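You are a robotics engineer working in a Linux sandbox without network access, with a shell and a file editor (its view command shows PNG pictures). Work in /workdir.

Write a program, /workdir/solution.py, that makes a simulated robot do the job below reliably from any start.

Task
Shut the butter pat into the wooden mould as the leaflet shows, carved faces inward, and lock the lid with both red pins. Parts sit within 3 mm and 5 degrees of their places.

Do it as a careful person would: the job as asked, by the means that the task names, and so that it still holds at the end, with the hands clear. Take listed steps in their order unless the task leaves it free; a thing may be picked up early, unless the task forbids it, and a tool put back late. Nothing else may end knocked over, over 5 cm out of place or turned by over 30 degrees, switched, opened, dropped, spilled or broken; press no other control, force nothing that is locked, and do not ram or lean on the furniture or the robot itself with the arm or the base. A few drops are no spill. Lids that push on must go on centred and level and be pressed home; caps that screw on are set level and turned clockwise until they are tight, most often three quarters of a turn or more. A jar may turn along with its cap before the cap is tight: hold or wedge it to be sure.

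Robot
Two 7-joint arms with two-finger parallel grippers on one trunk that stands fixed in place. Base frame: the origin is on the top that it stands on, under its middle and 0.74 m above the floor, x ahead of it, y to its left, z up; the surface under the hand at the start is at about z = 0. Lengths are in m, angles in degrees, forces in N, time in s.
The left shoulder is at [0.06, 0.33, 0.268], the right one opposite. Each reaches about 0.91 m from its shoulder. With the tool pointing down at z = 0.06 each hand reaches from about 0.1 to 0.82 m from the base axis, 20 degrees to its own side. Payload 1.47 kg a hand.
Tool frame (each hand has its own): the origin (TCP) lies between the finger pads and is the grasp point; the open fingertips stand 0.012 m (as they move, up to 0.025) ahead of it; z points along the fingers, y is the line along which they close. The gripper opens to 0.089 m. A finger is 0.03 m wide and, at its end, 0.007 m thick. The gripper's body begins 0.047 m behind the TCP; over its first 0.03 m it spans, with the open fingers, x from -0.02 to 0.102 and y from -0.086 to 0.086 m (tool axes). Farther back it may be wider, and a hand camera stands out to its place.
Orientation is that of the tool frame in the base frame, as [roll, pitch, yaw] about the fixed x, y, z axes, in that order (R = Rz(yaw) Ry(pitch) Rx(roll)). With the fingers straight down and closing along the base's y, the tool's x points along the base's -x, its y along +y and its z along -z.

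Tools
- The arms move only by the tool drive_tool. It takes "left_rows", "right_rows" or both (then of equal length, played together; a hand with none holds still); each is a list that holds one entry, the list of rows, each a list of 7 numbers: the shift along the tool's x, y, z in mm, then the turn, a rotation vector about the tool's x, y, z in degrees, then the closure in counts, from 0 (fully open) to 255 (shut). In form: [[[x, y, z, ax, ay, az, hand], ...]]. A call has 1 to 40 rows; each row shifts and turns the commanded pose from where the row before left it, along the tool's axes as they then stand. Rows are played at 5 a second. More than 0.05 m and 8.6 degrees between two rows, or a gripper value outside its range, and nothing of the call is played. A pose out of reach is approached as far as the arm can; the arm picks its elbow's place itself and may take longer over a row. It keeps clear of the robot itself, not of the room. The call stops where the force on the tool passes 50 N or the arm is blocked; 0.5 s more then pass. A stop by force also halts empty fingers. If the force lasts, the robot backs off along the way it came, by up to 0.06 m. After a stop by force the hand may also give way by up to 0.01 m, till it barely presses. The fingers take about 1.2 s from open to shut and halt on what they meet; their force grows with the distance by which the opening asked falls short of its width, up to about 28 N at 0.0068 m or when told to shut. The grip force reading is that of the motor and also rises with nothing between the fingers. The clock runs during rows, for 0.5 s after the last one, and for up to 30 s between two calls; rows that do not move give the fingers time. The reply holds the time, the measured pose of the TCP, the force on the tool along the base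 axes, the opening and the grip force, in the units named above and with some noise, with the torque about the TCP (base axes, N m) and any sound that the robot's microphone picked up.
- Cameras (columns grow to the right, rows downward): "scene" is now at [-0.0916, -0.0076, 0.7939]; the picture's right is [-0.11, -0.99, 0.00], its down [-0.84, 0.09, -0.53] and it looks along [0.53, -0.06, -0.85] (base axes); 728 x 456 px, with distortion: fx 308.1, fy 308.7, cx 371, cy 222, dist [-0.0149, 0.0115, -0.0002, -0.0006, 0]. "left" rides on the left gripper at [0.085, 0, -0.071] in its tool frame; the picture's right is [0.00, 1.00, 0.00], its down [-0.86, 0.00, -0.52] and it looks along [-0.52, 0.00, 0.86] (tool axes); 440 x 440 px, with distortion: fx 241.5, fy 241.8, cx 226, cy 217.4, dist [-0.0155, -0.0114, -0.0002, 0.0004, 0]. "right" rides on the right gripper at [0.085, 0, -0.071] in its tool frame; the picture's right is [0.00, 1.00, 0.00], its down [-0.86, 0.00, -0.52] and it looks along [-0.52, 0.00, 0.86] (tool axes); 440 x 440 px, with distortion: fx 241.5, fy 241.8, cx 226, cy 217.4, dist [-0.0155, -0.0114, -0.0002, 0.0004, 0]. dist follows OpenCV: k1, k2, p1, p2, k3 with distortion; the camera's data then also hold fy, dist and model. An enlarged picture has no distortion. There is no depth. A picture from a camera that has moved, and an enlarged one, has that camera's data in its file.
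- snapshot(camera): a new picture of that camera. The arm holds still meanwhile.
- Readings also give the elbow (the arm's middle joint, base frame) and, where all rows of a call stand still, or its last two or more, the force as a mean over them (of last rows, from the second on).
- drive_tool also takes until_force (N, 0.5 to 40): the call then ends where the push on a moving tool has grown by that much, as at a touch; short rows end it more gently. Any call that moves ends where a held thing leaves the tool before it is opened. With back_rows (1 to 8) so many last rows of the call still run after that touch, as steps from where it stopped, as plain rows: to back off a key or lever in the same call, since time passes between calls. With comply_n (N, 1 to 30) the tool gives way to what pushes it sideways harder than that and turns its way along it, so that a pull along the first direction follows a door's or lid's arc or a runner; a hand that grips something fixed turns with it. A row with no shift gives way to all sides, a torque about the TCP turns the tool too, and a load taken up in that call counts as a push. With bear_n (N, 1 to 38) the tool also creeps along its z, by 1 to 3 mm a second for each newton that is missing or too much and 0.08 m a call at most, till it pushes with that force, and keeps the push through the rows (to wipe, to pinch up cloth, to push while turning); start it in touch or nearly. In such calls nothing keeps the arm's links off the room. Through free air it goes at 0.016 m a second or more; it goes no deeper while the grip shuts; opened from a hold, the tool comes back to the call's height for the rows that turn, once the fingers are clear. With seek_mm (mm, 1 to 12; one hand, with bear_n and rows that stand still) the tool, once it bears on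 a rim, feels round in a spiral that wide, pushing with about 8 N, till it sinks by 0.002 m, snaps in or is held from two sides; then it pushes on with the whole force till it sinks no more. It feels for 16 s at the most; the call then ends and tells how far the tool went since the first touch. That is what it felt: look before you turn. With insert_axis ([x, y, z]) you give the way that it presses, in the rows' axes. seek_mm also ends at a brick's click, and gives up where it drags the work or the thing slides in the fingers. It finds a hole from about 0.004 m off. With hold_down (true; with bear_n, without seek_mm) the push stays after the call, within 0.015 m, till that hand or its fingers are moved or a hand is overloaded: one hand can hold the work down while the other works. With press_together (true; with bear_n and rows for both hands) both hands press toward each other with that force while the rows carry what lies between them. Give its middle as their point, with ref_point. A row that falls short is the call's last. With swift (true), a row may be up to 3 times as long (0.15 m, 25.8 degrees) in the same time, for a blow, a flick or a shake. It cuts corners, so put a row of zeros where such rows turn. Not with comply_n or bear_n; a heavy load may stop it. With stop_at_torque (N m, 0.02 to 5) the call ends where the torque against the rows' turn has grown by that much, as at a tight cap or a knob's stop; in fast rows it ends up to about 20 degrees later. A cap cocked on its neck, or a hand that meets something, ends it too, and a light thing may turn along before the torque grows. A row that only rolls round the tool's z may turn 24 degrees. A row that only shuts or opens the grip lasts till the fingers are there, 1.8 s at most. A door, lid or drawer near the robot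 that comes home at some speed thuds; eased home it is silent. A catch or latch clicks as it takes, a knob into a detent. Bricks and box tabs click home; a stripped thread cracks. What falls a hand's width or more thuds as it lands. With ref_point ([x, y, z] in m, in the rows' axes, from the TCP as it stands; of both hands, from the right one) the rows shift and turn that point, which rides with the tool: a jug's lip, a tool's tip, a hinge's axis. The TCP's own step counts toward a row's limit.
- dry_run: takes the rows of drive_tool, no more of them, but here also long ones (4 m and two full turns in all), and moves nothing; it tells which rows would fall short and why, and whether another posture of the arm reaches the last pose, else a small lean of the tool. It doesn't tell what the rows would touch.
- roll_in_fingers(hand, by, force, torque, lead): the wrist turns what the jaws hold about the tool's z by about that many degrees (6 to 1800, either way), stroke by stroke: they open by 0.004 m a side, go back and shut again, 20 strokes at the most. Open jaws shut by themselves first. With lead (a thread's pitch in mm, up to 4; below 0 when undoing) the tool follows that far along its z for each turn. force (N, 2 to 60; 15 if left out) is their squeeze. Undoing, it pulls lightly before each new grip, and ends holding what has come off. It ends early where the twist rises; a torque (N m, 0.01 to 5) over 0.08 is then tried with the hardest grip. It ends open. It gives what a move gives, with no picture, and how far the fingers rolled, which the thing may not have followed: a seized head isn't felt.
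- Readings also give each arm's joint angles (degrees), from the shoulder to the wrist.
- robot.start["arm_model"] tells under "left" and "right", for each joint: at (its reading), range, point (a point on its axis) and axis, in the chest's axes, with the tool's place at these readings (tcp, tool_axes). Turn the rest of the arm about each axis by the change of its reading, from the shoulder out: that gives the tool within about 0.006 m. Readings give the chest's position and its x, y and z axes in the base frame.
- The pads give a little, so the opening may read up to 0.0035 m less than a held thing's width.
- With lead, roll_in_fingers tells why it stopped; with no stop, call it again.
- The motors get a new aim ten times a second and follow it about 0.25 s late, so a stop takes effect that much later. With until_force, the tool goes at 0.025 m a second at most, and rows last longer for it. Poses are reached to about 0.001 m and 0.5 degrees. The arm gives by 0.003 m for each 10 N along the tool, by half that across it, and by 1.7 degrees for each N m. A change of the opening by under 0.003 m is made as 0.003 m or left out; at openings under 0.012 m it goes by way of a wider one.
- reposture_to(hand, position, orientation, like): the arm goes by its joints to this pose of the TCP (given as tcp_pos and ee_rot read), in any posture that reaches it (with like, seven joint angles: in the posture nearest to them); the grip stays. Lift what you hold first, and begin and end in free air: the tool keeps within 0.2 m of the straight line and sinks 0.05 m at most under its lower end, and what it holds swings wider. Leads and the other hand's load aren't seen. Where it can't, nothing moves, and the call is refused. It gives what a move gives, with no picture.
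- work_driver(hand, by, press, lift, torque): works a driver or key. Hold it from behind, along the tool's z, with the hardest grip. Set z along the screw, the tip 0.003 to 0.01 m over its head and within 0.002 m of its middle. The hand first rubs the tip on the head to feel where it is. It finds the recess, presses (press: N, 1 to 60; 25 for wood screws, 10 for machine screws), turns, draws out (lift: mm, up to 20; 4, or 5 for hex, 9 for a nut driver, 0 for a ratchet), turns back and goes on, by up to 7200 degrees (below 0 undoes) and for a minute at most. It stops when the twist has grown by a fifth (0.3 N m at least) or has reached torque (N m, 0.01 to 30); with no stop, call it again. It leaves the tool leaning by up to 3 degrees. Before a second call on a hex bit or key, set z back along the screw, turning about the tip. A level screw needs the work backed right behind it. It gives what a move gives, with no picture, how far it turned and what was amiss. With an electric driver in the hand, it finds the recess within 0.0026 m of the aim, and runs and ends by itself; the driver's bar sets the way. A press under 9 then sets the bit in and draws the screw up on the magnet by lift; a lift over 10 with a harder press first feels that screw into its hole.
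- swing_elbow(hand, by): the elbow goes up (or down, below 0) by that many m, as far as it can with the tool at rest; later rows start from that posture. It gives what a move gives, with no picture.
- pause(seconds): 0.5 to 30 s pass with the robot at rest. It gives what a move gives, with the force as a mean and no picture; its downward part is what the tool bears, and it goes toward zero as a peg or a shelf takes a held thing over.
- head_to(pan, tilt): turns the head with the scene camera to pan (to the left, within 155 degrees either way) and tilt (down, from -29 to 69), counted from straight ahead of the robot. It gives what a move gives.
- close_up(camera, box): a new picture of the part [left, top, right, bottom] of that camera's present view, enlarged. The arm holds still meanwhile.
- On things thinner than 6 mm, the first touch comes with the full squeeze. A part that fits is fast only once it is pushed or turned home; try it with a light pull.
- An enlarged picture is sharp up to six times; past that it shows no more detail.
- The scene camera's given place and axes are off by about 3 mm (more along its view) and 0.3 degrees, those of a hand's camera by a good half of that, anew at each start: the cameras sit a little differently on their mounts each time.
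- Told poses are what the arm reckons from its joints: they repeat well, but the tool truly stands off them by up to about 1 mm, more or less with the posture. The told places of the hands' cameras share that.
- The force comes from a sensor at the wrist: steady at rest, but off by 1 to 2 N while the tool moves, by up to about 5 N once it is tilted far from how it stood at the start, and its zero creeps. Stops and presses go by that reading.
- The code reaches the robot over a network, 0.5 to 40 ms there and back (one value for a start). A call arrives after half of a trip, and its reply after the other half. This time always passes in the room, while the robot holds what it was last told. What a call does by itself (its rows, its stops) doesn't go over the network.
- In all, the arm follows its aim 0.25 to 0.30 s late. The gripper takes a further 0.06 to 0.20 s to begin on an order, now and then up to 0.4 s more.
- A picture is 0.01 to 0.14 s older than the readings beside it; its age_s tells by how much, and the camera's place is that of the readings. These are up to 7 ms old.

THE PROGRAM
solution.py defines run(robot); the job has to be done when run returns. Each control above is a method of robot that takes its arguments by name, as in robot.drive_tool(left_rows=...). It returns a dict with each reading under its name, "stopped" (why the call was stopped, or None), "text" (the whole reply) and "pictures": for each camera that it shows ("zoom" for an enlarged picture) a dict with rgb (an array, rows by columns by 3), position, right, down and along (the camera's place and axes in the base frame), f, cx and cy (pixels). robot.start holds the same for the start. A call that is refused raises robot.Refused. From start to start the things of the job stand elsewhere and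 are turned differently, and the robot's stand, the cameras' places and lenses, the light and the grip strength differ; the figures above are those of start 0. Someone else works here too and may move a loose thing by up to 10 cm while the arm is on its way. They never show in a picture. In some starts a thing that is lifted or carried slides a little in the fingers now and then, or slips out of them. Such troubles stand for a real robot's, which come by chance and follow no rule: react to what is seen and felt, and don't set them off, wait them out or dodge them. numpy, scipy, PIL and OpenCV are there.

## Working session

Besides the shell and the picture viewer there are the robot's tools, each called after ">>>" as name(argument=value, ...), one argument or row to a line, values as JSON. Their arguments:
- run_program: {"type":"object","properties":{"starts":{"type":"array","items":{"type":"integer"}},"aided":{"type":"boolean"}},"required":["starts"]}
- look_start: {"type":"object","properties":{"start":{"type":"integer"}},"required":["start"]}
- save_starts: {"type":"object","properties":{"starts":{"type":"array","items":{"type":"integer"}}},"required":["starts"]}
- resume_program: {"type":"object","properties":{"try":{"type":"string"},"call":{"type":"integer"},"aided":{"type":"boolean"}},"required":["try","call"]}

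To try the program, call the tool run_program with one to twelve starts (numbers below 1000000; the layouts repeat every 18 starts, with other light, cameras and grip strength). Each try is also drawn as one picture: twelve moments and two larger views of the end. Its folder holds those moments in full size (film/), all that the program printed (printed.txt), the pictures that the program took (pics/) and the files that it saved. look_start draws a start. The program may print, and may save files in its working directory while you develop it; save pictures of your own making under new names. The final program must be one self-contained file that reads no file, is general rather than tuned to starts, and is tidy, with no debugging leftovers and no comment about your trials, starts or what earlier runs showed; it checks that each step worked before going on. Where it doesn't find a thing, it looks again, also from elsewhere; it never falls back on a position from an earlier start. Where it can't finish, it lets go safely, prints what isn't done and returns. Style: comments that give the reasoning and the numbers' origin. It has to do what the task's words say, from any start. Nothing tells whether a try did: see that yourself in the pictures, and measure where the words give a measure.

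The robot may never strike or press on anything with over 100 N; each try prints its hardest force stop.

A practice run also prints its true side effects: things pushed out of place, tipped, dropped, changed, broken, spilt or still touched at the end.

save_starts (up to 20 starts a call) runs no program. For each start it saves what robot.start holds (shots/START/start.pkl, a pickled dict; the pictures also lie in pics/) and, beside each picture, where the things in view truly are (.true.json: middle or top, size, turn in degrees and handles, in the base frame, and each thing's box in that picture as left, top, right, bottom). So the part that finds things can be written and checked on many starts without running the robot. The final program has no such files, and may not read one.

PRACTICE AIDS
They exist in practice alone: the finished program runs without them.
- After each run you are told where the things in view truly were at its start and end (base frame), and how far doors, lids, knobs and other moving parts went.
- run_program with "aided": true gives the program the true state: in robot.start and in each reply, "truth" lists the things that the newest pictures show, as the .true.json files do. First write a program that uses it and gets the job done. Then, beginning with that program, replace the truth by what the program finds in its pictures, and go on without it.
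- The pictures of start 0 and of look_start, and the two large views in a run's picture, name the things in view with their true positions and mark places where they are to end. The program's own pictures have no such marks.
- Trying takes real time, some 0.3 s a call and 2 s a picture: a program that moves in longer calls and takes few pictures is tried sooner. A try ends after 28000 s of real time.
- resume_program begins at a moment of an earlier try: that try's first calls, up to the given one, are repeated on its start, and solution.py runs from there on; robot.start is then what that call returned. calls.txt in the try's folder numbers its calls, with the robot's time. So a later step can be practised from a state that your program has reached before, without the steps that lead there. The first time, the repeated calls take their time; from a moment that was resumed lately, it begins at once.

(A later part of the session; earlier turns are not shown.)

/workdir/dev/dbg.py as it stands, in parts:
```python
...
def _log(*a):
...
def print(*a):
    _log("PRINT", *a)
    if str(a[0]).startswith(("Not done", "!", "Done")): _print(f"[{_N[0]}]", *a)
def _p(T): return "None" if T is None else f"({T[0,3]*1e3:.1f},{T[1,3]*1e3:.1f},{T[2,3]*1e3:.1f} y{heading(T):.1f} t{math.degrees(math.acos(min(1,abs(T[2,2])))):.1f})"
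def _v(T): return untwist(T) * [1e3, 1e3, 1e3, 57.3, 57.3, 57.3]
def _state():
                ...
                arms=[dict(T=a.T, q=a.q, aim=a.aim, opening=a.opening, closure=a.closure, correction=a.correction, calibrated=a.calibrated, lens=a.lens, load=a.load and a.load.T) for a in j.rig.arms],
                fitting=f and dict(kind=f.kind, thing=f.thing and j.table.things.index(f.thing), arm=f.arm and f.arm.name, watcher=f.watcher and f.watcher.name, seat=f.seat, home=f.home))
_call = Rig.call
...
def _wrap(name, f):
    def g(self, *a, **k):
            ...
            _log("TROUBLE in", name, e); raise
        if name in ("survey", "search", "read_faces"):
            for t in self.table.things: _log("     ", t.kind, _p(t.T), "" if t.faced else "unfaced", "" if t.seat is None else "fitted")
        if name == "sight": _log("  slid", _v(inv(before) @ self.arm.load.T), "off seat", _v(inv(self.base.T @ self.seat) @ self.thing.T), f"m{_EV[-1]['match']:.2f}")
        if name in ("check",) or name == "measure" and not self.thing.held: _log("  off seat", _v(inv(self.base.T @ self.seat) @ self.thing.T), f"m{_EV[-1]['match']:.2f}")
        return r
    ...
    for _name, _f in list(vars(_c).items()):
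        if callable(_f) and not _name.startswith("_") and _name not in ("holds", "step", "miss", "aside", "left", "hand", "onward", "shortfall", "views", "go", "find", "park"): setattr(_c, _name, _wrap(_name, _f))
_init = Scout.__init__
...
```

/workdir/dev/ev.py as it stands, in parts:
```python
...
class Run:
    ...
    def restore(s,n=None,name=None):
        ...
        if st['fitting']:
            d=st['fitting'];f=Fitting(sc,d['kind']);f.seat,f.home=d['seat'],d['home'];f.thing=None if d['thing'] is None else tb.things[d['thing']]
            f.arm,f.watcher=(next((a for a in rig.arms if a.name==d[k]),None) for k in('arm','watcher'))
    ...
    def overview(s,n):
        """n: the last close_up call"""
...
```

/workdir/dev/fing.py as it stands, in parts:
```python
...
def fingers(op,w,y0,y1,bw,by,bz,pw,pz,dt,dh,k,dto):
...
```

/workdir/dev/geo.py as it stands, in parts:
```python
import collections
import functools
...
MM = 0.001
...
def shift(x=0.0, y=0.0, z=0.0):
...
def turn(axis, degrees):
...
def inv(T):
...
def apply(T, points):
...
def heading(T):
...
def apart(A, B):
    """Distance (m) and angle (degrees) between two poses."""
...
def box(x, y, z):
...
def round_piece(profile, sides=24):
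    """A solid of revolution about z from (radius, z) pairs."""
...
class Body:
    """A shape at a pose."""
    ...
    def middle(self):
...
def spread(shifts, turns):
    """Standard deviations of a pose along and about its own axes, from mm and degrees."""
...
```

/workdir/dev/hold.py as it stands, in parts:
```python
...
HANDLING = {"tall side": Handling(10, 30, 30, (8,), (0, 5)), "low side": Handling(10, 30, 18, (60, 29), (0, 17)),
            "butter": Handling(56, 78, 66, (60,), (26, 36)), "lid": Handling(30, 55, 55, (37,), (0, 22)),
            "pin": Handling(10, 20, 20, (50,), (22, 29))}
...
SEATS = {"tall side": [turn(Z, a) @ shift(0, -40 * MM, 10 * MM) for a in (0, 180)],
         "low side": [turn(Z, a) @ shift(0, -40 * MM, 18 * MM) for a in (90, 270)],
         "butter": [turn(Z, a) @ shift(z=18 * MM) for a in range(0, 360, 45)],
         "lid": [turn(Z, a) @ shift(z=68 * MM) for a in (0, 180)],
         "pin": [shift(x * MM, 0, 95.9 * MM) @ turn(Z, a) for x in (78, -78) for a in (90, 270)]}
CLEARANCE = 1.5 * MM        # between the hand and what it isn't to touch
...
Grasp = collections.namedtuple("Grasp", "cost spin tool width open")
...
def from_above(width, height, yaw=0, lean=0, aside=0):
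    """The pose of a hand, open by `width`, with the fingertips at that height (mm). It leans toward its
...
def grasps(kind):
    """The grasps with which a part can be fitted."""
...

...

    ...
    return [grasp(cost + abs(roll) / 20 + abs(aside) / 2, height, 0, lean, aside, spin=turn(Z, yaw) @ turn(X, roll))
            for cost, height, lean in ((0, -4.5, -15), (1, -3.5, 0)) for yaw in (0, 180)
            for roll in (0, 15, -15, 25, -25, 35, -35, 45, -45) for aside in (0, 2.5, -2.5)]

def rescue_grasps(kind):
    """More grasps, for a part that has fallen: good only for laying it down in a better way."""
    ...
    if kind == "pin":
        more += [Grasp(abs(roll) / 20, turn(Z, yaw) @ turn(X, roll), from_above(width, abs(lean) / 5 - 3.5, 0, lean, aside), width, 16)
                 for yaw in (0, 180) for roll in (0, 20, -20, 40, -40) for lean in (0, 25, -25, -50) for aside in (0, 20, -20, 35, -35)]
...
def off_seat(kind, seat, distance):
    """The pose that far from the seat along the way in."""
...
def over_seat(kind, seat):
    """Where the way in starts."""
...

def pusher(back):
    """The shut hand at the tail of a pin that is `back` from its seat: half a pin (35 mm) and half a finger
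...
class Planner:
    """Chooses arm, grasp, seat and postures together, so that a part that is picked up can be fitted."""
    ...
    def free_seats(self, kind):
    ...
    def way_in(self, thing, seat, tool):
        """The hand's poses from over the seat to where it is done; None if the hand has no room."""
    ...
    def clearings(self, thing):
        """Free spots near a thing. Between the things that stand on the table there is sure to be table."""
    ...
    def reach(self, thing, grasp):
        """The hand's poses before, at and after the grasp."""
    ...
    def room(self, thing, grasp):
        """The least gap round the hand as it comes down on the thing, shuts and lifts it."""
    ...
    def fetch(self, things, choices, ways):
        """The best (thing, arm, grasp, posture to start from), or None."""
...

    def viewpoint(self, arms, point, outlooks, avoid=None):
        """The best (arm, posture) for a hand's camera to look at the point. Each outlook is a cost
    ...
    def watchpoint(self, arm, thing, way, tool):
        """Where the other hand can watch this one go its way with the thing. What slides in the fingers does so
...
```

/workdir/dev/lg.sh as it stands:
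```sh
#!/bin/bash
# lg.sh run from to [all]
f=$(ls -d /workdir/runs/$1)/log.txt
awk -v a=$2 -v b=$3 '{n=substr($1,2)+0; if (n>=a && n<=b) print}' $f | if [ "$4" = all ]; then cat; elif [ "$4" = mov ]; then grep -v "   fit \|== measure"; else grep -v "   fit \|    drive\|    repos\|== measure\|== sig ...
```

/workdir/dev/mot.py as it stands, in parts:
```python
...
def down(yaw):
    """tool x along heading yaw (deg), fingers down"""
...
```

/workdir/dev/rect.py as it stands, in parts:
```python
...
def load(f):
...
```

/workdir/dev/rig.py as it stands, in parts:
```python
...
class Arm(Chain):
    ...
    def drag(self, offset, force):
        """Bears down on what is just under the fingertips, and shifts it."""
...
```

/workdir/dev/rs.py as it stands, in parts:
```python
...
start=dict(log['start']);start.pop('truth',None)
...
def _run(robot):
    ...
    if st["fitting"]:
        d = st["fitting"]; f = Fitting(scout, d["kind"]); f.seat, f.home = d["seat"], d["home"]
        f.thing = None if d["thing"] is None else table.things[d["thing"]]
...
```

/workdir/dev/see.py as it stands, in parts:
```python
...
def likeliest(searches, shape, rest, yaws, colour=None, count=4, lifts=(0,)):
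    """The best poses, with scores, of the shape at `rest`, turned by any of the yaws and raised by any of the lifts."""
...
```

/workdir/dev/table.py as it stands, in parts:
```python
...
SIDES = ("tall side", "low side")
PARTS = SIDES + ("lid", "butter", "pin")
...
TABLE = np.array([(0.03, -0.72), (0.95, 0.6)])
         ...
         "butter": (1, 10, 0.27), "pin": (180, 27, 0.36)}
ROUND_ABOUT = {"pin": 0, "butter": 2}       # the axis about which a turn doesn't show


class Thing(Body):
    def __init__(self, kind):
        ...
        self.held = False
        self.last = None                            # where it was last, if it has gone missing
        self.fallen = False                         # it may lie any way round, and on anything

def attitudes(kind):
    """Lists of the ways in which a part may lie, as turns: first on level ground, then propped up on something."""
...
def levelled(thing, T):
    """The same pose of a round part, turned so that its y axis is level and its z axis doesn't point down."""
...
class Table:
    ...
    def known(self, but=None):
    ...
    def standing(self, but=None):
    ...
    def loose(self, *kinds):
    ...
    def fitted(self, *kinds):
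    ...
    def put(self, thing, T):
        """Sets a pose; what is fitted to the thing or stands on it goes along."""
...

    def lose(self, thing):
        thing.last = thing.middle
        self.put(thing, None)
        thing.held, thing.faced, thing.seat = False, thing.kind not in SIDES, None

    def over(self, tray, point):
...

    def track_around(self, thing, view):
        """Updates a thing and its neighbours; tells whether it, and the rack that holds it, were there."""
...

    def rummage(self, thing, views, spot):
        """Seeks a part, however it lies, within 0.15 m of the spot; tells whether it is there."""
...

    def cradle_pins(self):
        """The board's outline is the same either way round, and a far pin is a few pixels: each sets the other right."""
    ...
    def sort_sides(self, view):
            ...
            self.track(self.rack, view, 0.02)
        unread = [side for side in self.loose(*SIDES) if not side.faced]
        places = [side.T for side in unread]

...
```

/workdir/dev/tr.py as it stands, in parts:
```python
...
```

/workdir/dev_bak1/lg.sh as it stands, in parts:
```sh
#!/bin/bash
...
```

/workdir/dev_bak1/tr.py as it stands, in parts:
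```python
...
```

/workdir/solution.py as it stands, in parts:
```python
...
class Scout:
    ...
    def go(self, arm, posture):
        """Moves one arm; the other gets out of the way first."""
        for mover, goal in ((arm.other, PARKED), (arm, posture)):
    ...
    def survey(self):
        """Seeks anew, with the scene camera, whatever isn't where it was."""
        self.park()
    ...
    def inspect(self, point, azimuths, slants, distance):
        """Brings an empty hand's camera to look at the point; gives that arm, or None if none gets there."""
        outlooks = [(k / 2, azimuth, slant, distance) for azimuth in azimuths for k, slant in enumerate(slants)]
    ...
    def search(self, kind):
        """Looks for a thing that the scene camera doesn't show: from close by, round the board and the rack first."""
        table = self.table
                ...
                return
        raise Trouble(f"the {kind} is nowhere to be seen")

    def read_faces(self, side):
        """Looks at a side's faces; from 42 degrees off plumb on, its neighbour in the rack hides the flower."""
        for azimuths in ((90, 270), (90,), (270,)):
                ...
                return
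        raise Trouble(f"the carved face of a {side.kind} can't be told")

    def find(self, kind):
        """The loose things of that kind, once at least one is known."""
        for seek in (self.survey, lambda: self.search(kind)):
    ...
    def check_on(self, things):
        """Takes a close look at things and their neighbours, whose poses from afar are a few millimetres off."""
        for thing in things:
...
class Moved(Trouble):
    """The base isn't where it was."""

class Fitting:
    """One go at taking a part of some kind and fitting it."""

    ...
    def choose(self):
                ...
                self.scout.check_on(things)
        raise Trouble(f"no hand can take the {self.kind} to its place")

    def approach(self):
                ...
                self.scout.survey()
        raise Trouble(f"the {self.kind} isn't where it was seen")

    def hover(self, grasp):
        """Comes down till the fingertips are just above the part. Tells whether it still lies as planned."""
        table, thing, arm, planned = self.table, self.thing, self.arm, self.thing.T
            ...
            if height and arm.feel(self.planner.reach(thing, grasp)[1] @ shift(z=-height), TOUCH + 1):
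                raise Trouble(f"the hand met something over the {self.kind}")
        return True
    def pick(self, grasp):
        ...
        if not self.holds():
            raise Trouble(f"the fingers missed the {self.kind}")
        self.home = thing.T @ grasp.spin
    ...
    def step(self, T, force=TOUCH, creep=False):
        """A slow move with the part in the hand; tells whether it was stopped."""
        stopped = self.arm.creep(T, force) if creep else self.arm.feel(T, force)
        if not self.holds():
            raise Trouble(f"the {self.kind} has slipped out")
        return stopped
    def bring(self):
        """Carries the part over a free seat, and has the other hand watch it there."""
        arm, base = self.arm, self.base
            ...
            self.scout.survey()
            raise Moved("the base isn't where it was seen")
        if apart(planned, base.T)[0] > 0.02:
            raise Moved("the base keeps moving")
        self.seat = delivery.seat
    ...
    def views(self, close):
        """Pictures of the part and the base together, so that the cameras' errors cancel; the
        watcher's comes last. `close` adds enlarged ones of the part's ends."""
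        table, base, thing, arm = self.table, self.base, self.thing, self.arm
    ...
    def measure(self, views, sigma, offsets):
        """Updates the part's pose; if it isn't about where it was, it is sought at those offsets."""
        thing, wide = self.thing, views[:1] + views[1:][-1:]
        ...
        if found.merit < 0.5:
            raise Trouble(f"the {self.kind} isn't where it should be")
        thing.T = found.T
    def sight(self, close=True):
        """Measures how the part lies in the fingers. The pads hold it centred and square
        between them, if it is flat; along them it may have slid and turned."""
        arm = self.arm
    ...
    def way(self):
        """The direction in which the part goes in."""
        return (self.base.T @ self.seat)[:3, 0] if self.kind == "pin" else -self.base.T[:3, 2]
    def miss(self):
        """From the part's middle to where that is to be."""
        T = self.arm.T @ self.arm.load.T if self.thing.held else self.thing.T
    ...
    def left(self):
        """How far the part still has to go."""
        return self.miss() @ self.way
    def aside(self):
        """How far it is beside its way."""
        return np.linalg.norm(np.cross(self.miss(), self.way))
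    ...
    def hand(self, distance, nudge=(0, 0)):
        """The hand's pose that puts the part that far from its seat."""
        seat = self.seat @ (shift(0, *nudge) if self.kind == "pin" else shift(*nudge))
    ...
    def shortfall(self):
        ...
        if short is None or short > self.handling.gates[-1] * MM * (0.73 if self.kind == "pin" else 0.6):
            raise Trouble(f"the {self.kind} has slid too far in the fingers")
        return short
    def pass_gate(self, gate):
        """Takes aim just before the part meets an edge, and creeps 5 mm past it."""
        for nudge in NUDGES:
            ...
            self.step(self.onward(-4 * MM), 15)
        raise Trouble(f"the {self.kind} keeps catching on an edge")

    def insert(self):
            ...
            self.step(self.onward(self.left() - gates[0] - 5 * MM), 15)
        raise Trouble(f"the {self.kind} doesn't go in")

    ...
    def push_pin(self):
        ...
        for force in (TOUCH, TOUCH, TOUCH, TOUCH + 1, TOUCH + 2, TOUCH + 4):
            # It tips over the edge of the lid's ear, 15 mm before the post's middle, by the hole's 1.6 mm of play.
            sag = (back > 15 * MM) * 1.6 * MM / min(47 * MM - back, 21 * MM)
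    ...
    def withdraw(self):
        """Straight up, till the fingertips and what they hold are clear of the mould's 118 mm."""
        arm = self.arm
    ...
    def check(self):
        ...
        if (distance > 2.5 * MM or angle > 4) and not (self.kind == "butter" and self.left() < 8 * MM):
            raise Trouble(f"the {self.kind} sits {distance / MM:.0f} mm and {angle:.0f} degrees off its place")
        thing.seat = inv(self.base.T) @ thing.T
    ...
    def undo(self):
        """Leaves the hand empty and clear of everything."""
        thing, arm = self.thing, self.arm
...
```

```bash
cd /workdir; dev/lg.sh 012_start55 0 2000 | cut -c1-170 | grep -v "   fit" | head -220
```

```text
[6 6s] == survey 
[17 18s]       leaflet (556.0,-268.7,-1.3 y-90.1 t0.5)  
[17 18s]       base (251.9,102.5,1.3 y31.1 t0.2)  
[17 18s]       board (257.7,-232.1,1.6 y-88.3 t0.4)  
[17 18s]       rack (270.3,356.7,0.7 y-101.3 t0.2)  
[17 18s]       tall side (240.8,363.0,10.9 y78.9 t0.4)  
[17 18s]       tall side (358.8,339.2,11.4 y79.0 t0.2)  
[17 18s]       low side (299.4,351.0,11.1 y78.9 t0.4)  
[17 18s]       low side (181.5,374.6,10.4 y-101.2 t0.2) unfaced 
[17 18s]       lid (317.5,-290.3,15.2 y81.3 t0.5)  
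[17 18s]       butter (176.4,-176.7,10.3 y0.0 t2.8)  
[17 18s]       pin (195.2,-318.9,28.7 y1.7 t0.4)  
[17 18s]       pin (193.2,-253.9,28.4 y1.7 t0.4)  
[17 18s] == run tall side
[17 18s] == approach tall side
[17 18s] == choose tall side
[21 39s] == hover tall side 
[29 43s] == pick tall side 
[33 49s] == bring tall side
[39 68s] == insert tall side
[41 68s]   slid [ 0.4  -0.62 -0.55  0.2  -0.36 -0.29] off seat [ -2.11   1.71 132.02   0.03  -0.36  -0.11] m0.87
[42 69s] == pass_gate tall side 0.008
[47 74s]   slid [ 0.02 -0.19  0.17 -0.18  0.13  0.19] off seat [-0.43  0.32 16.66  0.11  0.27  0.12] m0.93
[58 80s]   slid [-0.6  -0.05 -0.15  0.1   0.2  -0.03] off seat [ 0.47 -0.58  0.28  0.41  0.19 -0.08] m0.96
[58 80s] == release tall side
[59 82s] == withdraw tall side
[61 87s] == check tall side
[65 87s]   off seat [ 0.56 -0.56  0.28 -0.18  0.16 -0.16] m0.95
[65 87s]   off seat [ 0.56 -0.56  0.28 -0.18  0.16 -0.16] m0.95
[65 87s] == run tall side
[65 87s] == approach tall side
[65 87s] == choose tall side
[71 98s] == hover tall side 
[79 102s] == pick tall side 
[83 109s] == bring tall side
[88 124s] == insert tall side
[90 124s]   slid [ 0.91 -0.17  1.94  0.01 -0.2   0.05] off seat [  3.65   0.91 131.73  -0.    -0.33  -0.27] m0.88
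[91 125s] == pass_gate tall side 0.008
[96 130s]   slid [-0.15 -0.27 -1.12 -0.26  0.17  0.08] off seat [ 2.19 -0.43 16.54 -0.29 -0.28 -0.33] m0.92
[107 136s]   slid [ 0.6   0.26  0.25  0.2  -0.37 -0.78] off seat [ 0.55  0.59  0.13  0.57 -0.35 -1.03] m0.86
[107 136s] == release tall side
[108 137s] == withdraw tall side
[110 142s] == check tall side
[114 142s]   off seat [ 0.49  0.15  0.18 -0.06  0.04 -0.44] m0.93
[114 142s]   off seat [ 0.49  0.15  0.18 -0.06  0.04 -0.44] m0.93
[114 142s] == run low side
[114 142s] == approach low side
[114 142s] == choose low side
[114 142s] == read_faces  low side
[114 142s] == inspect     0.27
[120 154s]       leaflet (556.0,-268.7,-1.3 y-90.1 t0.5)  
[120 154s]       base (255.3,104.5,-1.7 y31.2 t0.2)  
[120 154s]       board (257.7,-232.1,1.6 y-88.3 t0.4)  
[120 154s]       rack (273.0,356.1,-2.3 y-101.5 t0.0)  
[120 154s]       tall side (234.2,138.3,8.6 y-149.2 t0.3)  fitted
[120 154s]       tall side (276.8,70.0,8.5 y31.1 t0.1)  fitted
[120 154s]       low side (302.2,350.3,7.3 y78.5 t0.2)  
[120 154s]       low side (184.4,374.3,7.7 y78.3 t0.3)  
[120 154s]       lid (317.5,-290.3,15.2 y81.3 t0.5)  
[120 154s]       butter (176.4,-176.7,10.3 y0.0 t2.8)  
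[120 154s]       pin (195.2,-318.9,28.7 y1.7 t0.4)  
[120 154s]       pin (193.2,-253.9,28.4 y1.7 t0.4)  
[124 164s] == hover low side 
[132 168s] == pick low side 
[136 174s] == bring low side
[140 183s] == insert low side
[142 183s]   slid [ 1.25  0.53  0.31 -0.37  0.01 -0.06] off seat [  2.06  -0.35 121.7   -0.56   0.22  -0.09] m0.90
[143 184s] == pass_gate low side 0.06
[148 187s]   slid [-0.33  0.33 -0.15  0.02 -0.18  0.04] off seat [-0.18  0.13 69.24 -0.09 -0.07 -0.11] m0.85
[154 192s] == pass_gate low side 0.029
[159 193s]   slid [ 0.19  0.34 -0.33  0.03  0.12  0.  ] off seat [-0.12  0.77 38.56  0.07  0.25  0.07] m0.86
[170 200s]   slid [-0.   -0.15  0.05  0.13  0.26  0.11] off seat [ 0.3  -0.88  0.39 -0.15  0.16  0.18] m0.92
[170 200s] == release low side
[171 201s] == withdraw low side
[173 206s] == check low side
[177 206s]   off seat [ 0.2  -0.92  0.33 -0.03 -0.01  0.18] m0.92
[177 206s]   off seat [ 0.2  -0.92  0.33 -0.03 -0.01  0.18] m0.92
[177 206s] == run low side
[177 206s] == approach low side
[177 206s] == choose low side
[182 217s] == hover low side 
[190 221s] == pick low side 
[194 227s] == bring low side
[194 227s] == withdraw low side
[198 236s] REFUSED reposture_to was refused: it found no way there; nothing moved
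[203 243s] == insert low side
[205 243s]   slid [ 0.69 -0.83 -0.71  0.24  0.08 -0.23] off seat [  1.74  -0.19 121.32   0.18   0.15   0.5 ] m0.94
[206 244s] == pass_gate low side 0.06
[211 247s]   slid [-0.08 -0.11  0.27  0.06  0.12  0.04] off seat [ 0.01 -0.06 70.2  -0.05 -0.15  0.02] m0.92
[217 252s] == pass_gate low side 0.029
[222 254s]   slid [ 0.23 -0.07  0.08 -0.05  0.05  0.05] off seat [ 0.26  0.37 38.77 -0.05 -0.    0.01] m0.91
[233 260s]   slid [-0.28 -0.34  0.28 -0.11 -0.03  0.09] off seat [-0.35 -0.58 13.13 -0.08  0.05  0.02] m0.87
[233 260s] == release low side
[234 261s] == withdraw low side
[236 265s] == check low side
[240 265s]   off seat [-0.13 -0.69  0.12 -0.12  0.01  0.1 ] m0.88
[240 265s]   off seat [-0.13 -0.69  0.12 -0.12  0.01  0.1 ] m0.88
[240 265s] == run butter
[240 265s] == approach butter
[240 265s] == choose butter
[246 290s] == hover butter 
[253 294s] == withdraw butter
[255 298s] == survey 
[264 306s]       leaflet (556.0,-268.7,-1.3 y-90.1 t0.5)  
[264 306s]       base (253.8,103.6,-1.0 y30.8 t0.3)  
[264 306s]       board (261.5,-230.2,-0.3 y-88.5 t0.3)  
[264 306s]       rack (273.2,354.7,-0.3 y-101.4 t0.2)  
[264 306s]       tall side (233.0,137.6,9.4 y-149.7 t0.4)  fitted
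[264 306s]       tall side (275.1,69.0,9.1 y30.6 t0.2)  fitted
[264 306s]       low side (288.9,124.7,17.4 y121.0 t0.3)  fitted
[264 306s]       low side (218.8,82.8,17.1 y-59.1 t0.3)  fitted
[264 306s]       lid (321.2,-288.6,12.3 y81.1 t0.4)  
[264 306s]       butter (220.4,-201.6,12.5 y0.0 t2.8)  
[264 306s]       pin (198.8,-316.9,26.7 y1.5 t0.3)  
[264 306s]       pin (197.2,-251.9,26.9 y1.5 t0.3)  
[264 306s] == choose butter
[266 326s] == hover butter 
[274 331s] == pick butter 
[278 337s] == bring butter
[283 348s] == insert butter
[285 348s]   slid [ 0.26 -1.18 -0.51 -0.26 -1.14  0.  ] off seat [  0.28  -0.48 121.64   0.19  -1.3   -0.22] m0.89
[286 349s] == pass_gate butter 0.06
[290 352s]   slid [-0.27  0.15 -0.63  0.16  0.36 -0.  ] off seat [ 0.22  0.66 70.4   0.04  0.18 -0.35] m0.93
[312 366s]   slid [-0.15  0.06  0.42  0.79  1.53 -0.  ] off seat [-0.32 -0.06 25.47  0.54  1.27  0.53] m0.94
[312 366s] == release butter
[313 368s] == withdraw butter
[315 372s] == check butter
[318 372s]   off seat [-0.53  0.87  1.04 -0.24 -0.4  -0.08] m0.89
[318 372s]   off seat [-0.53  0.87  1.04 -0.24 -0.4  -0.08] m0.89
[318 372s] == run lid
[318 372s] == approach lid
[318 372s] == choose lid
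[323 384s] == hover lid 
[331 387s] == pick lid 
[335 393s] == bring lid
[339 404s] == insert lid
[341 404s]   slid [-1.27 -0.67  0.06 -0.34  0.16  0.01] off seat [-2.06 -1.53 70.78 -0.42  0.09  0.38] m0.84
[342 405s] == pass_gate lid 0.037
[347 407s]   slid [ 0.15 -0.07  0.24  0.12 -0.01  0.02] off seat [-0.03 -0.05 46.42  0.1  -0.11 -0.11] m0.86
[358 414s]   slid [-0.18  0.17 -0.26  0.12 -0.16  0.14] off seat [-0.05 -0.57  0.2  -0.22 -0.18 -0.12] m0.77
[358 414s] == release lid
[359 416s] == withdraw lid
[361 418s] == check lid
[365 418s]   off seat [-0.12 -0.57  0.17 -0.45 -0.07 -0.01] m0.76
[365 418s]   off seat [-0.12 -0.57  0.17 -0.45 -0.07 -0.01] m0.76
[365 418s] == run pin
[365 418s] == approach pin
[365 418s] == choose pin
[369 433s] == hover pin 
[377 436s] == pick pin 
[381 442s] == bring pin
[388 458s] == insert pin
[390 458s]   slid [ 0.6   0.2  -0.28  0.   -0.32 -0.26] off seat [-58.44   1.68  44.85   0.08  -0.41  -0.27] m0.95
[391 459s] == pass_gate pin 0.05
[395 462s]   slid [-0.3  -0.14  0.23 -0.    0.31 -0.  ] off seat [-61.03   0.26   0.6   -0.32   0.42   0.08] m0.95
[405 468s]   slid [-0.19  0.42 -0.39  0.    0.38  0.51] off seat [-32.99   0.99  -0.01  -0.13   0.21   0.56] m0.81
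[405 468s] == release pin
[406 470s] == push_pin pin
[411 474s]   off seat [-34.33   0.71  -3.65  -0.13  -7.55  -0.35] m0.99
[418 479s]   off seat [-7.78  0.19 -0.94  0.22  0.16 -2.87] m0.98
[425 484s]   off seat [-0.13  0.3  -0.98  0.21  0.48 -1.36] m0.95
[425 484s] == withdraw pin
[427 489s] == check pin
[430 489s]   off seat [-0.35  0.25 -0.86 -0.04  0.34 -1.46] m0.95
[430 489s]   off seat [-0.35  0.25 -0.86 -0.04  0.34 -1.46] m0.95
[430 489s] == run pin
[430 489s] == approach pin
[430 489s] == choose pin
[437 505s] == hover pin 
[445 508s] == pick pin 
[449 514s] == bring pin
[453 528s] == insert pin
[455 528s]   slid [ 0.41  0.13 -1.04 -0.    0.39 -0.12] off seat [-59.04   0.46  43.97   0.43   0.23   0.35] m0.98
[456 529s] == pass_gate pin 0.05
[460 532s]   slid [ 0.12 -0.37  0.33 -0.   -0.17  0.07] off seat [-59.26   0.76   0.55   0.25  -0.31   0.23] m0.98
[470 540s]   slid [-0.14  0.28 -0.67 -0.    0.38 -0.05] off seat [-31.12  -0.2   -0.4   -0.12   0.6   -0.23] m0.92
[470 540s] == release pin
[471 541s] == push_pin pin
[476 545s]   off seat [-31.93   0.28  -3.37  -0.03  -7.97  -0.68] m0.99
[483 550s]   off seat [-5.35  0.22 -0.77  0.    0.23  0.98] m0.99
[490 555s]   off seat [ 0.37  0.34 -0.78  0.04  0.2   0.14] m0.98
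[490 555s] == withdraw pin
[492 558s] == check pin
[495 558s]   off seat [ 0.39  0.35 -0.83  0.04  0.21  0.16] m0.93
[495 558s]   off seat [ 0.39  0.35 -0.83  0.04  0.21  0.16] m0.93
[501 575s] PRINT Done: the mould is shut and locked.
[501 575s] real time 1899.3650736808777 cpu 93.056419349
```

View /workdir/start0/pics/000_scene.png

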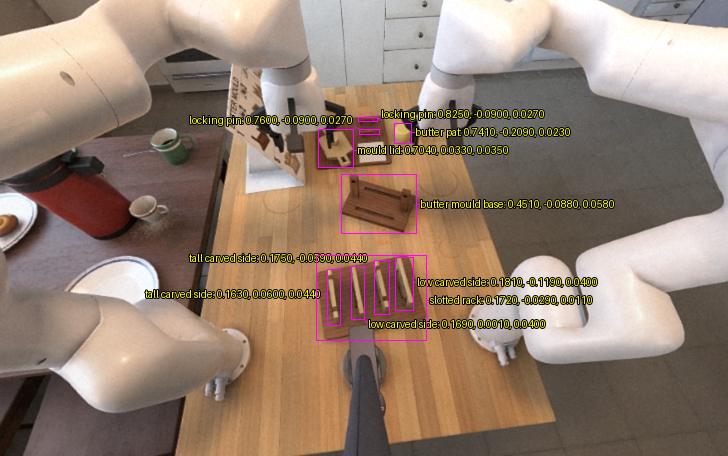

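```bash
cd /workdir; ls runs/012_start55 runs/012_start55/film pics; cat runs/012_start55/printed.txt | head; python3 dev/tr.py 012_start55 "" 490 501 | tail -2 | cut -c1-1500
```

```text
pics:
a.png
b.png
m0.png
m1.png
m2.png

runs/012_start55:
calls.txt
film
film.png
log.pkl
log.txt
pics
printed.txt
solution.py

runs/012_start55/film:
00_0s.png
01_18s.png
02_53s.png
03_87s.png
04_114s.png
05_147s.png
06_187s.png
07_233s.png
08_296s.png
09_381s.png
10_473s.png
11_575s.png
[501] Done: the mould is shut and locked.
499 [([0.252, 0.108, 0.058], 31.0, 0), ([0.273, 0.074, 0.044], -149.0, 0), ([0.286, 0.13, 0.048], -59.0, 0), ([0.231, 0.143, 0.044], 31.0, 0), ([0.217, 0.088, 0.048], 121.0, 0), ([0.251, 0.11, 0.041], 49.0, 0), ([0.252, 0.109, 0.093], 31.0, 0), ([0.319, 0.148, 0.095], 29.0, 0), ([0.185, 0.068, 0.095], 31.0, 23), ([0.552, -0.258, 0.133], -91.0, 0), ([0.261, -0.23, 0.013], -88.0, 0), ([0.273, 0.356, 0.011], -101.0, 0)]
500 [([0.252, 0.108, 0.058], 31.0, 0), ([0.273, 0.074, 0.044], -149.0, 0), ([0.286, 0.13, 0.048], -59.0, 0), ([0.231, 0.143, 0.044], 31.0, 0), ([0.217, 0.088, 0.048], 121.0, 0), ([0.251, 0.11, 0.041], 49.0, 0), ([0.252, 0.109, 0.093], 31.0, 0), ([0.319, 0.148, 0.095], 29.0, 0), ([0.185, 0.068, 0.095], 31.0, 23)]
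```

```bash
cd /workdir/dev; cp job.py job_v2.py
python3 - <<'EOF'
import re
s=open('table.py').read()
s=s.replace('''        self.last = None                            # where it was last, if it has gone missing
''','''        self.last = None                            # its last pose, once it has gone missing
''')
s=s.replace('''    def lose(self, thing):
        thing.last = thing.middle
        self.put(thing, None)
        thing.held, thing.faced, thing.seat = False, thing.kind not in SIDES, None
''','''    def lose(self, thing):
        if thing.T is not None:
            thing.last, thing.held, thing.seat = thing.T, False, None
            self.put(thing, None)
''')
s=s.replace('''    def track_around(self, thing, view):''','''    def align(self, view, mark):
        """Shifts a view till it agrees with the known pose of a thing; tells whether it shows that thing."""
        found = self.match(mark, mark.T, [view], spread(4, (0.3, 0.3, 1)), 7 * MM)
        if found.match > 0.55 and found.seen > 0.15:
            view.T = mark.T @ inv(found.T) @ view.T
            return True
        return False

    def track_around(self, thing, view):''')
old=s[s.index('    def rummage('):s.index('    def cradle_pins(')]
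new='''    def resting_poses(self, thing, views, spot):
        """Lists of poses to try for a part that may lie any way round, the likeliest lists first."""
        yield [thing.last]
        searches = [Search(view, spot[:2] - RUMMAGE, spot[:2] + RUMMAGE, 3.5 * MM, 0.09, steepest=0.8) for view in views]
        shape, lifts = thing.shape, np.array([0, 10, 20, 32, 46, 62, 78, 90]) * MM      # up to the lid's top
        for turns in attitudes(thing.kind):
            starts = []
            for R in turns:
                rest = R @ shift(*-shape.middle)
                rest[2, 3] -= apply(rest, shape.corners)[:, 2].min()
                starts += likeliest(searches, shape, rest, np.arange(0, 360, 7.5), COLOURS[thing.kind], 4, lifts)
            yield [T for _, T in sorted(starts, key=lambda start: -start[0])[:30]]

    def rummage(self, thing, views, spot):
        """Seeks a missing part round the spot, however it lies; tells whether it is there."""
        others, finds, best = self.standing(thing), [], None
        for starts in self.resting_poses(thing, views, spot):
            for T in starts:
                found = self.match(thing, self.match(thing, T, views, spread(8, 10), 8 * MM).T, views, spread(4, 5), 3 * MM)
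                points = apply(found.T, thing.shape.points)
                gap = min([points[:, 2].min()] + [other.shape.distance(apply(inv(other.T), points)).min() for other in others])
                if -3.5 * MM < gap < 4 * MM and not self.taken(thing, found.T):        # it neither floats nor sticks in something
                    finds.append(found)
            best = max(finds, key=lambda f: (f.merit - 0.45) * (0.3 + f.seen), default=None)
            if best and best.merit > 0.8:
                break
        if best is None or best.merit < 0.58:
            return False
        thing.T, thing.fallen = levelled(thing, best.T), True
        if thing.kind in SIDES:     # one that came straight down has its faces as before
            thing.T = min(thing.T, thing.T @ turn(Z, 180), key=lambda T: apart(T, thing.last)[1])
            thing.faced &= bool(apart(thing.T, thing.last)[1] < 20 and np.linalg.norm((thing.T - thing.last)[:2, 3]) < 0.015)
        return True

'''
s=s.replace(old,new)
s=s.replace('''ROUND_ABOUT = {"pin": 0, "butter": 2}       # the axis about which a turn doesn't show
''','''ROUND_ABOUT = {"pin": 0, "butter": 2}       # the axis about which a turn doesn't show
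RUMMAGE = 0.15                              # how far round a spot a fallen part is sought
''')
s=s.replace('''        unread = [side for side in self.loose(*SIDES) if not side.faced]
''','''        unread = [side for side in self.loose(*SIDES) if not side.faced and not side.fallen]
''')
open('table.py','w').write(s)

s=open('hold.py').read()
s=s.replace("for cost, height, lean in ((0, -4.5, -15), (1, -3.5, 0)) for yaw","for cost, height, lean in ((0, -4.5, -15), (1, -3, 0)) for yaw")
s=s.replace("from_above(width, abs(lean) / 5 - 3.5, 0, lean, aside)","from_above(width, abs(lean) / 4.5 - 3, 0, lean, aside)")
s=s.replace('''    def viewpoint(self, arms, point, outlooks, avoid=None):''','''    def errand(self, ways):
        """The best (arm, posture, way) for a shut hand to go one of the ways, or None."""
        bodies, best, least = self.table.standing(), None, np.inf
        for way, arm in itertools.product(ways, self.rig.arms):
            postures, costs = arm.postures(way, arm.riders(0), bodies)
            for q, cost in zip(postures, costs + 0.1 * np.linalg.norm(arm.q - postures, axis=1)):
                if cost < least:
                    best, least = (arm, q, way), cost
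        return best

    def viewpoint(self, arms, point, outlooks, avoid=None):''')
s=s.replace('''def pusher(back):''','''def misfit(thing, T):
    """How far (m, degrees) a thing is from the pose T; a round one's turn about its axis doesn't count."""
    offset = apply(T - thing.T, thing.shape.middle)
    if thing.kind not in ROUND_ABOUT:
        return np.linalg.norm(offset), apart(T, thing.T)[1]
    if thing.kind == "butter":      # in the mould its foot is hidden, so its height is only roughly seen
        offset[2] = max(0, abs(offset[2]) - 4 * MM)
    axis = ROUND_ABOUT[thing.kind]
    return np.linalg.norm(offset), math.degrees(math.acos(min(1, abs(T[:3, axis] @ thing.T[:3, axis]))))


def pusher(back):''')
open('hold.py','w').write(s)
EOF
cat > job.py <<'EOF'
from hold import *


# ---------------------------------------------------------------------------------------------
# Getting about and finding things
# ---------------------------------------------------------------------------------------------

ORDER = ("tall side", "low side", "butter", "lid", "pin")       # as on the leaflet
# The task allows 3 mm and 5 degrees; a part of that is kept for the measurement's error.
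IN_PLACE = 2.5 * MM, 4


class Scout:
    def __init__(self, rig, table, planner):
        self.rig, self.table, self.planner = rig, table, planner

    def go(self, arm, posture):
        """Moves one arm; the other gets out of the way first."""
        for mover, goal in ((arm.other, PARKED), (arm, posture)):
            mover.travel(goal, self.table.standing())

    def park(self):
        for arm in sorted(self.rig.arms, key=lambda arm: (arm.load is not None, abs(arm.q - PARKED).max())):
            arm.travel(PARKED, self.table.standing())

    def begin(self):
        for arm in self.rig.arms:       # above all that may stand on the table
            arm.move(shift(z=max(0, 0.37 - arm.T[2, 3])) @ arm.T)
            arm.calibrate()
            arm.set_opening(30 * MM)
        self.survey()

    def survey(self):
        """Seeks anew, with the scene camera, whatever isn't where it was."""
        self.park()
        self.table.survey(self.rig.overview(), *TABLE)
        places = np.concatenate([thing.corners for thing in self.table.standing()] + [[arm.shoulder for arm in self.rig.arms]])
        self.rig.area = places[:, :2].min(0) - 0.05, places[:, :2].max(0) + 0.05

    def inspect(self, point, azimuths, slants, distance):
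        """Brings an empty hand's camera to look at the point; gives that arm, or None if none gets there."""
        outlooks = [(k / 2, azimuth, slant, distance) for azimuth in azimuths for k, slant in enumerate(slants)]
        found = self.planner.viewpoint([arm for arm in self.rig.arms if arm.load is None], point, outlooks)
        if found is None:
            return None
        self.go(*found)
        return found[0]

    def look_twice(self, spot, reach):
        """Pictures, from two sides, of what is within reach of a spot. The nearest big thing ties them together."""
        table, views, azimuths = self.table, [], np.arange(0, 360, 30)
        marks = sorted(table.loose("base", "board", "rack"), key=lambda mark: np.linalg.norm(mark.middle - spot))[:1]
        for _ in range(2):
            arm = self.inspect(spot, azimuths, (35, 25, 45), 0.32)
            if arm:
                view = arm.look(spot + np.array(round_piece([(reach, 0)])))
                for mark in marks:
                    table.align(view, mark) if views else table.track(mark, view, 0.02)
                views.append(view)
                azimuths = math.degrees(math.atan2(*(view.eye - spot)[1::-1])) + np.array([60, -60, 90, -90, 120, -120])
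        return views

    def retrieve(self, thing, spot=None):
        """Looks for a part that has fallen, by default round where it was last; tells whether it is found."""
        spot = np.r_[(apply(thing.last, thing.shape.middle) if spot is None else spot)[:2], 0.03]
        views = self.look_twice(spot, RUMMAGE)
        found = views and self.table.rummage(thing, views, spot)
        for view in views:
            self.table.read_faces(view)
        return found

    def search(self, kind):
        """Looks for a thing that the scene camera doesn't show: from close by, round the board and the rack first."""
        table = self.table
        lost = [thing for thing in table.things if thing.kind == kind and kind in PARTS and thing.T is None and thing.last is not None]
        spots = [apply(thing.last, thing.shape.middle) for thing in lost] + [thing.middle for thing in table.loose("board", "rack", "base")]
        grid = [np.array([x, y, 0]) for x, y in itertools.product(*(np.arange(low + 0.1, high, 0.25) for low, high in TABLE.T))]
        for spot in spots + sorted(grid, key=lambda p: min((np.linalg.norm(p - s) for s in spots), default=0)):
            if any(self.retrieve(thing, spot) for thing in lost[:1]):
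                return
            arm = self.inspect(spot, range(0, 360, 45), (15, 30, 45), 0.36)
            if arm:
                table.survey(arm.look(), spot[:2] - 0.22, spot[:2] + 0.22)
            if table.loose(kind):
                return
        raise Trouble(f"the {kind} is nowhere to be seen")

    def read_faces(self, side):
        """Looks at a side's faces; from 42 degrees off plumb on, its neighbour in the rack hides the flower."""
        near = [other for other in self.table.loose(*SIDES) if np.linalg.norm(other.middle - side.middle) < 0.2]
        for azimuths in ((90, 270), (90,), (270,)):
            arm = self.inspect(side.middle, heading(side.T) + np.array(azimuths), (35, 28, 42), 0.27)
            if arm:
                self.table.sort_sides(arm.look(np.concatenate([other.corners for other in near])))
            if side.faced:
                return
        self.table.lose(side)
        raise Trouble(f"the carved face of a {side.kind} can't be told")

    def find(self, kind):
        """The loose things of that kind, once at least one is known."""
        for seek in (self.survey, lambda: self.search(kind)):
            if not self.table.loose(kind):
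                seek()
        while unread := [side for side in self.table.loose(kind) if not side.faced]:
            self.read_faces(unread[0])
        return self.table.loose(kind)

    def check_on(self, things):
        """Takes a close look at things and their neighbours, whose poses from afar are a few millimetres off."""
        for thing in things:
            arm = not thing.fallen and self.inspect(thing.middle, range(0, 360, 45), (15, 30, 45), 0.27)
            if arm and not self.table.track_around(thing, arm.look()):
                self.table.lose(thing)

    def review(self):
        """Tells whether the parts that were fitted last are still in place; they hold the others there."""
        table, base, in_place = self.table, self.table.base, True
        parts = next(filter(None, map(table.fitted, ORDER[::-1])), [])
        views = self.look_twice(base.middle, 0.13) if parts and base.T is not None else []
        if not views or table.match(base, base.T, views).merit < 0.58:
            return not parts
        for part in parts:
            found = table.match(part, part.T, views, spread(3, 3))
            if found.merit > 0.7:
                part.T, part.seat = found.T, inv(base.T) @ found.T
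                gone = not any(np.less(misfit(part, base.T @ seat), IN_PLACE).all() for seat in SEATS[part.kind])
            else:
                gone = found.merit < 0.45 and found.seen > 0.3
            if gone:
                table.lose(part)
                table.rummage(part, views, base.middle)
                in_place = False
        return in_place


# ---------------------------------------------------------------------------------------------
# Fitting one part
# ---------------------------------------------------------------------------------------------

TOUCH = 3.5         # N: just above the 2 N by which the force reading is off in a move
# The butter's 56 mm and the pads give by 1 mm for each 2.2 N from 54.9 mm on. This grips with some
# 4 N: enough for its weight of 1 N, and well under the 7 N that leave a dent.
BUTTER_GRIP = 52.9 * MM
# Where to aim (mm, across the way in) when a part that looks well aimed still catches: the joints' play is 0.6 mm.
NUDGES = np.array([(0, 0), (0, 0), (0.7, 0), (-0.7, 0), (0, 0.7), (0, -0.7), (0.9, 0.9), (-0.9, -0.9), (0.9, -0.9), (-0.9, 0.9)]) * MM


class Moved(Trouble):
    """The base isn't where it was."""


class Fitting:
    """One go at taking a part of some kind and fitting it."""

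    def __init__(self, scout, kind):
        self.scout, self.rig, self.table, self.planner = scout, scout.rig, scout.table, scout.planner
        self.kind, self.handling, self.base = kind, HANDLING[kind], scout.table.base
        self.thing = self.arm = self.grasp = self.watcher = self.seat = None

    def run(self):
        if not self.lodged():
            fittable = self.approach()
            self.pick()
            if not fittable:
                raise Trouble(f"the {self.kind} has to be laid down in a better way")
            self.deliver()
            self.finish()
        elif self.kind in ("butter", "pin"):
            self.come_back()
            self.finish()
        self.thing.seat, self.thing.fallen = inv(self.base.T) @ self.thing.T, False

    def lodged(self):
        """Whether a part is in its place already, or so near it that a push will do: the butter
        anywhere on the mould's floor, a pin with its tip in the hole."""
        self.scout.find("base")
        near = {"butter": (12 * MM, 10), "pin": (38 * MM, 15)}.get(self.kind, IN_PLACE)
        for self.thing, self.seat in itertools.product(self.scout.find(self.kind), self.planner.free_seats(self.kind)):
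            if np.less(misfit(self.thing, self.base.T @ self.seat), near).all():
                if self.kind != "pin" or self.left() >= 0 and self.aside() < 6 * MM:
                    return True
        self.thing = self.seat = None
        return False

    # ----- taking it

    def choose(self):
        """The plan for the next part, and whether that is to fit it or only to lay it down.
        A part that lies on the base is in the way of the others."""
        planner = self.planner
        for looked in (False, True):
            self.scout.find("base")
            things = self.scout.find(self.kind)
            things = [thing for thing in things if self.table.over(self.base, thing.middle)] or things
            plan = planner.fetch(things, grasps(self.kind), planner.ways_in)
            if plan:
                return plan, True
            if not looked:
                self.scout.check_on(things)
        plan = planner.fetch(things, rescue_grasps(self.kind), functools.partial(planner.ways_down, spots=planner.clearings(things[0])))
        if plan is None:
            self.thing = things[0]      # to be measured again
            raise Trouble(f"no hand can take the {self.kind}")
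        return plan, False

    def approach(self):
        """Brings a hand just over a part, looking at it on the way down. Tells whether it can be fitted so."""
        for _ in range(3):
            (self.thing, self.arm, self.grasp, posture), fittable = self.choose()
            if not self.arm.calibrated:
                self.arm.calibrate()
            self.planner.tried.append((self.arm, self.planner.reach(self.thing, self.grasp)[1]))
            self.arm.set_opening(self.grasp.open * MM)
            self.scout.go(self.arm, posture)
            if self.hover():
                return fittable
            self.withdraw()
            if self.thing.T is None:
                self.scout.retrieve(self.thing) if self.thing.fallen else self.scout.survey()
        raise Trouble(f"the {self.kind} isn't where it was seen")

    def hover(self):
        """Comes down till the fingertips are just above the part. Tells whether it still lies as planned."""
        table, thing, arm, planned = self.table, self.thing, self.arm, self.thing.T
        for height in (0.06, 0.035, None):
            if not (table.track_around(thing, arm.look()) and table.track(thing, arm.look(thing.corners), 0.02)):
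                table.lose(thing)
                return False
            if apart(planned, thing.T)[0] > 0.025 or self.planner.room(thing, self.grasp) < CLEARANCE / 2:
                return False
            if height and arm.feel(self.planner.reach(thing, self.grasp)[1] @ shift(z=-height), TOUCH + 1):
                raise Trouble(f"the hand met something over the {self.kind}")
        return True

    def pick(self):
        thing, arm, grasp = self.thing, self.arm, self.grasp
        _, at, after = self.planner.reach(thing, grasp)
        if arm.feel(at @ shift(z=-0.028), TOUCH + 1) or arm.feel(at, TOUCH + 1):
            if apart(arm.T, at)[0] > 2.5 * MM:      # else it is the table, a little higher than reckoned
                raise Trouble(f"the hand met something over the {self.kind}")
            arm.feel(shift(z=1.5 * MM) @ arm.T, 15)
        self.grip_softly() if self.kind == "butter" else arm.set_opening(0)
        if not self.holds() or abs(arm.opening - grasp.width * MM) > 4 * MM:
            arm.set_opening(grasp.open * MM)
            raise Trouble(f"the fingers missed the {self.kind}")
        thing.held, arm.load = True, Body(thing.shape, inv(grasp.tool))
        self.step(after, 15)

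    def grip_softly(self):
        """Fingers that come from far overshoot, and the least step is 3 mm; so each go starts from 59 mm."""
        arm, opening = self.arm, BUTTER_GRIP
        for _ in range(5):
            arm.set_opening(59 * MM)
            arm.set_opening(opening)
            forces = [self.rig.call("pause", seconds=1)[f"{arm.name}_finger_force"] for _ in range(2)]
            if 2.4 <= min(forces) and max(forces) <= 6:
                return
            if abs(forces[1] - forces[0]) < 1:
                opening += np.clip((forces[1] - 4) / 2.2, -0.7, 0.7) * MM

    def holds(self):
        """Fingers that stand free read next to no force, unless they are shut; the lightest grip reads 2.4 N."""
        if self.arm.squeeze < 1.2:
            self.rig.call("pause", seconds=0.5)
        return self.arm.squeeze > 1.2 and self.arm.opening > 4 * MM

    def step(self, T, force=TOUCH, creep=False):
        """A slow move with the part in the hand; tells whether it was stopped."""
        stopped = self.arm.creep(T, force) if creep else self.arm.feel(T, force)
        if not self.holds():
            raise Trouble(f"the {self.kind} has slipped out")
        return stopped

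    def carry(self, ways):
        """Takes the part to the start of the best of the ways; gives where that one leads."""
        arm = self.arm
        self.seat = self.watcher = None
        grasp = self.grasp._replace(tool=inv(arm.load.T))
        delivery = self.planner.delivery(arm, self.thing, grasp, arm.aim, arm.q[None], np.zeros(1), ways)
        if delivery is None:
            raise Trouble(f"the {arm.name} hand has nowhere to take the {self.kind}")
        if isinstance(delivery.route, list):
            arm.other.travel(PARKED, self.table.standing())
            arm.move(*delivery.route)
        else:
            self.withdraw()
            self.scout.go(arm, delivery.route)
        if not self.holds():
            raise Trouble(f"the {self.kind} has slipped out")
        self.thing.T = arm.T @ arm.load.T
        return delivery.goal

    def bring(self):
        """Carries the part over a free seat, and has the other hand watch it there."""
        arm, base, tool = self.arm, self.base, inv(self.arm.load.T)
        self.scout.find("base")
        seat = self.carry(self.planner.ways_in)
        planned, view = base.T, arm.look()
        if not (self.table.track(base, view, 0.02) or self.table.track(base, view, 0.12)):
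            self.scout.survey()
            raise Moved("the base isn't where it was seen")
        way = self.planner.way_in(self.thing, seat, tool)
        if apart(planned, base.T)[0] > 0.02 or way is None:
            raise Moved("the base keeps moving")
        self.seat = seat
        self.watch(way, tool)

    def watch(self, way, tool):
        found = self.planner.watchpoint(self.arm, self.thing, way, tool)
        if found:
            self.watcher = found[0]
            self.watcher.travel(found[1], self.table.standing())

    def deliver(self):
        for goes_left in (3, 2, 1, 0):
            try:
                self.bring()
                self.insert()
                break
            except Moved:
                if not goes_left:
                    raise
                self.withdraw()
        self.let_go(self.handling.release)
        if self.kind != "pin":      # it drops the rest of the way
            self.thing.T = self.base.T @ self.seat

    def let_go(self, opening):
        thing, arm = self.thing, self.arm
        thing.T, thing.held, arm.load = arm.T @ arm.load.T, False, None
        arm.set_opening(opening * MM)

    # ----- measuring it against the base

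    def views(self, close):
        """Pictures of the part and the base together, so that the cameras' errors cancel; the
        watcher's comes last. `close` adds enlarged ones of the part's ends."""
        table, base, thing, arm = self.table, self.base, self.thing, self.arm
        both = np.r_[base.corners, thing.corners]
        views, before = [arm.look(both)], base.T
        if not table.track(base, views[0], 0.02):
            raise Moved("the base isn't where it was seen")
        if close:
            corners = thing.shape.corners
            ends = [corners] if self.kind in ROUND_ABOUT else [corners[side * corners[:, 0] > corners[:, 0].max() - 0.022] for side in (1, -1)]
            ahead = shift(*(0.012 * self.way)) @ thing.T
            views += [arm.look(np.r_[apply(thing.T, end), apply(ahead, end)]) for end in ends]
            table.put(base, table.match(base, base.T, views, reach=1.5 * MM).T)
        if not thing.held:
            thing.T = base.T @ inv(before) @ thing.T
        if self.watcher:
            view = self.watcher.look(both)
            views += [view] * table.align(view, base)
        return views

    def measure(self, views, sigma, offsets):
        """Updates the part's pose; if it isn't about where it was, it is sought at those offsets."""
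        thing, wide = self.thing, views[:1] + views[1:][-1:]
        finds = [self.table.match(thing, thing.T, wide, sigma, 3 * MM)]
        if finds[0].merit < 0.78:
            finds += [self.table.match(thing, shift(*offset) @ thing.T, wide, sigma) for offset in offsets]
        found = self.table.match(thing, max(finds, key=lambda find: find.merit).T, views, sigma, 1.5 * MM)
        if found.merit < 0.5:
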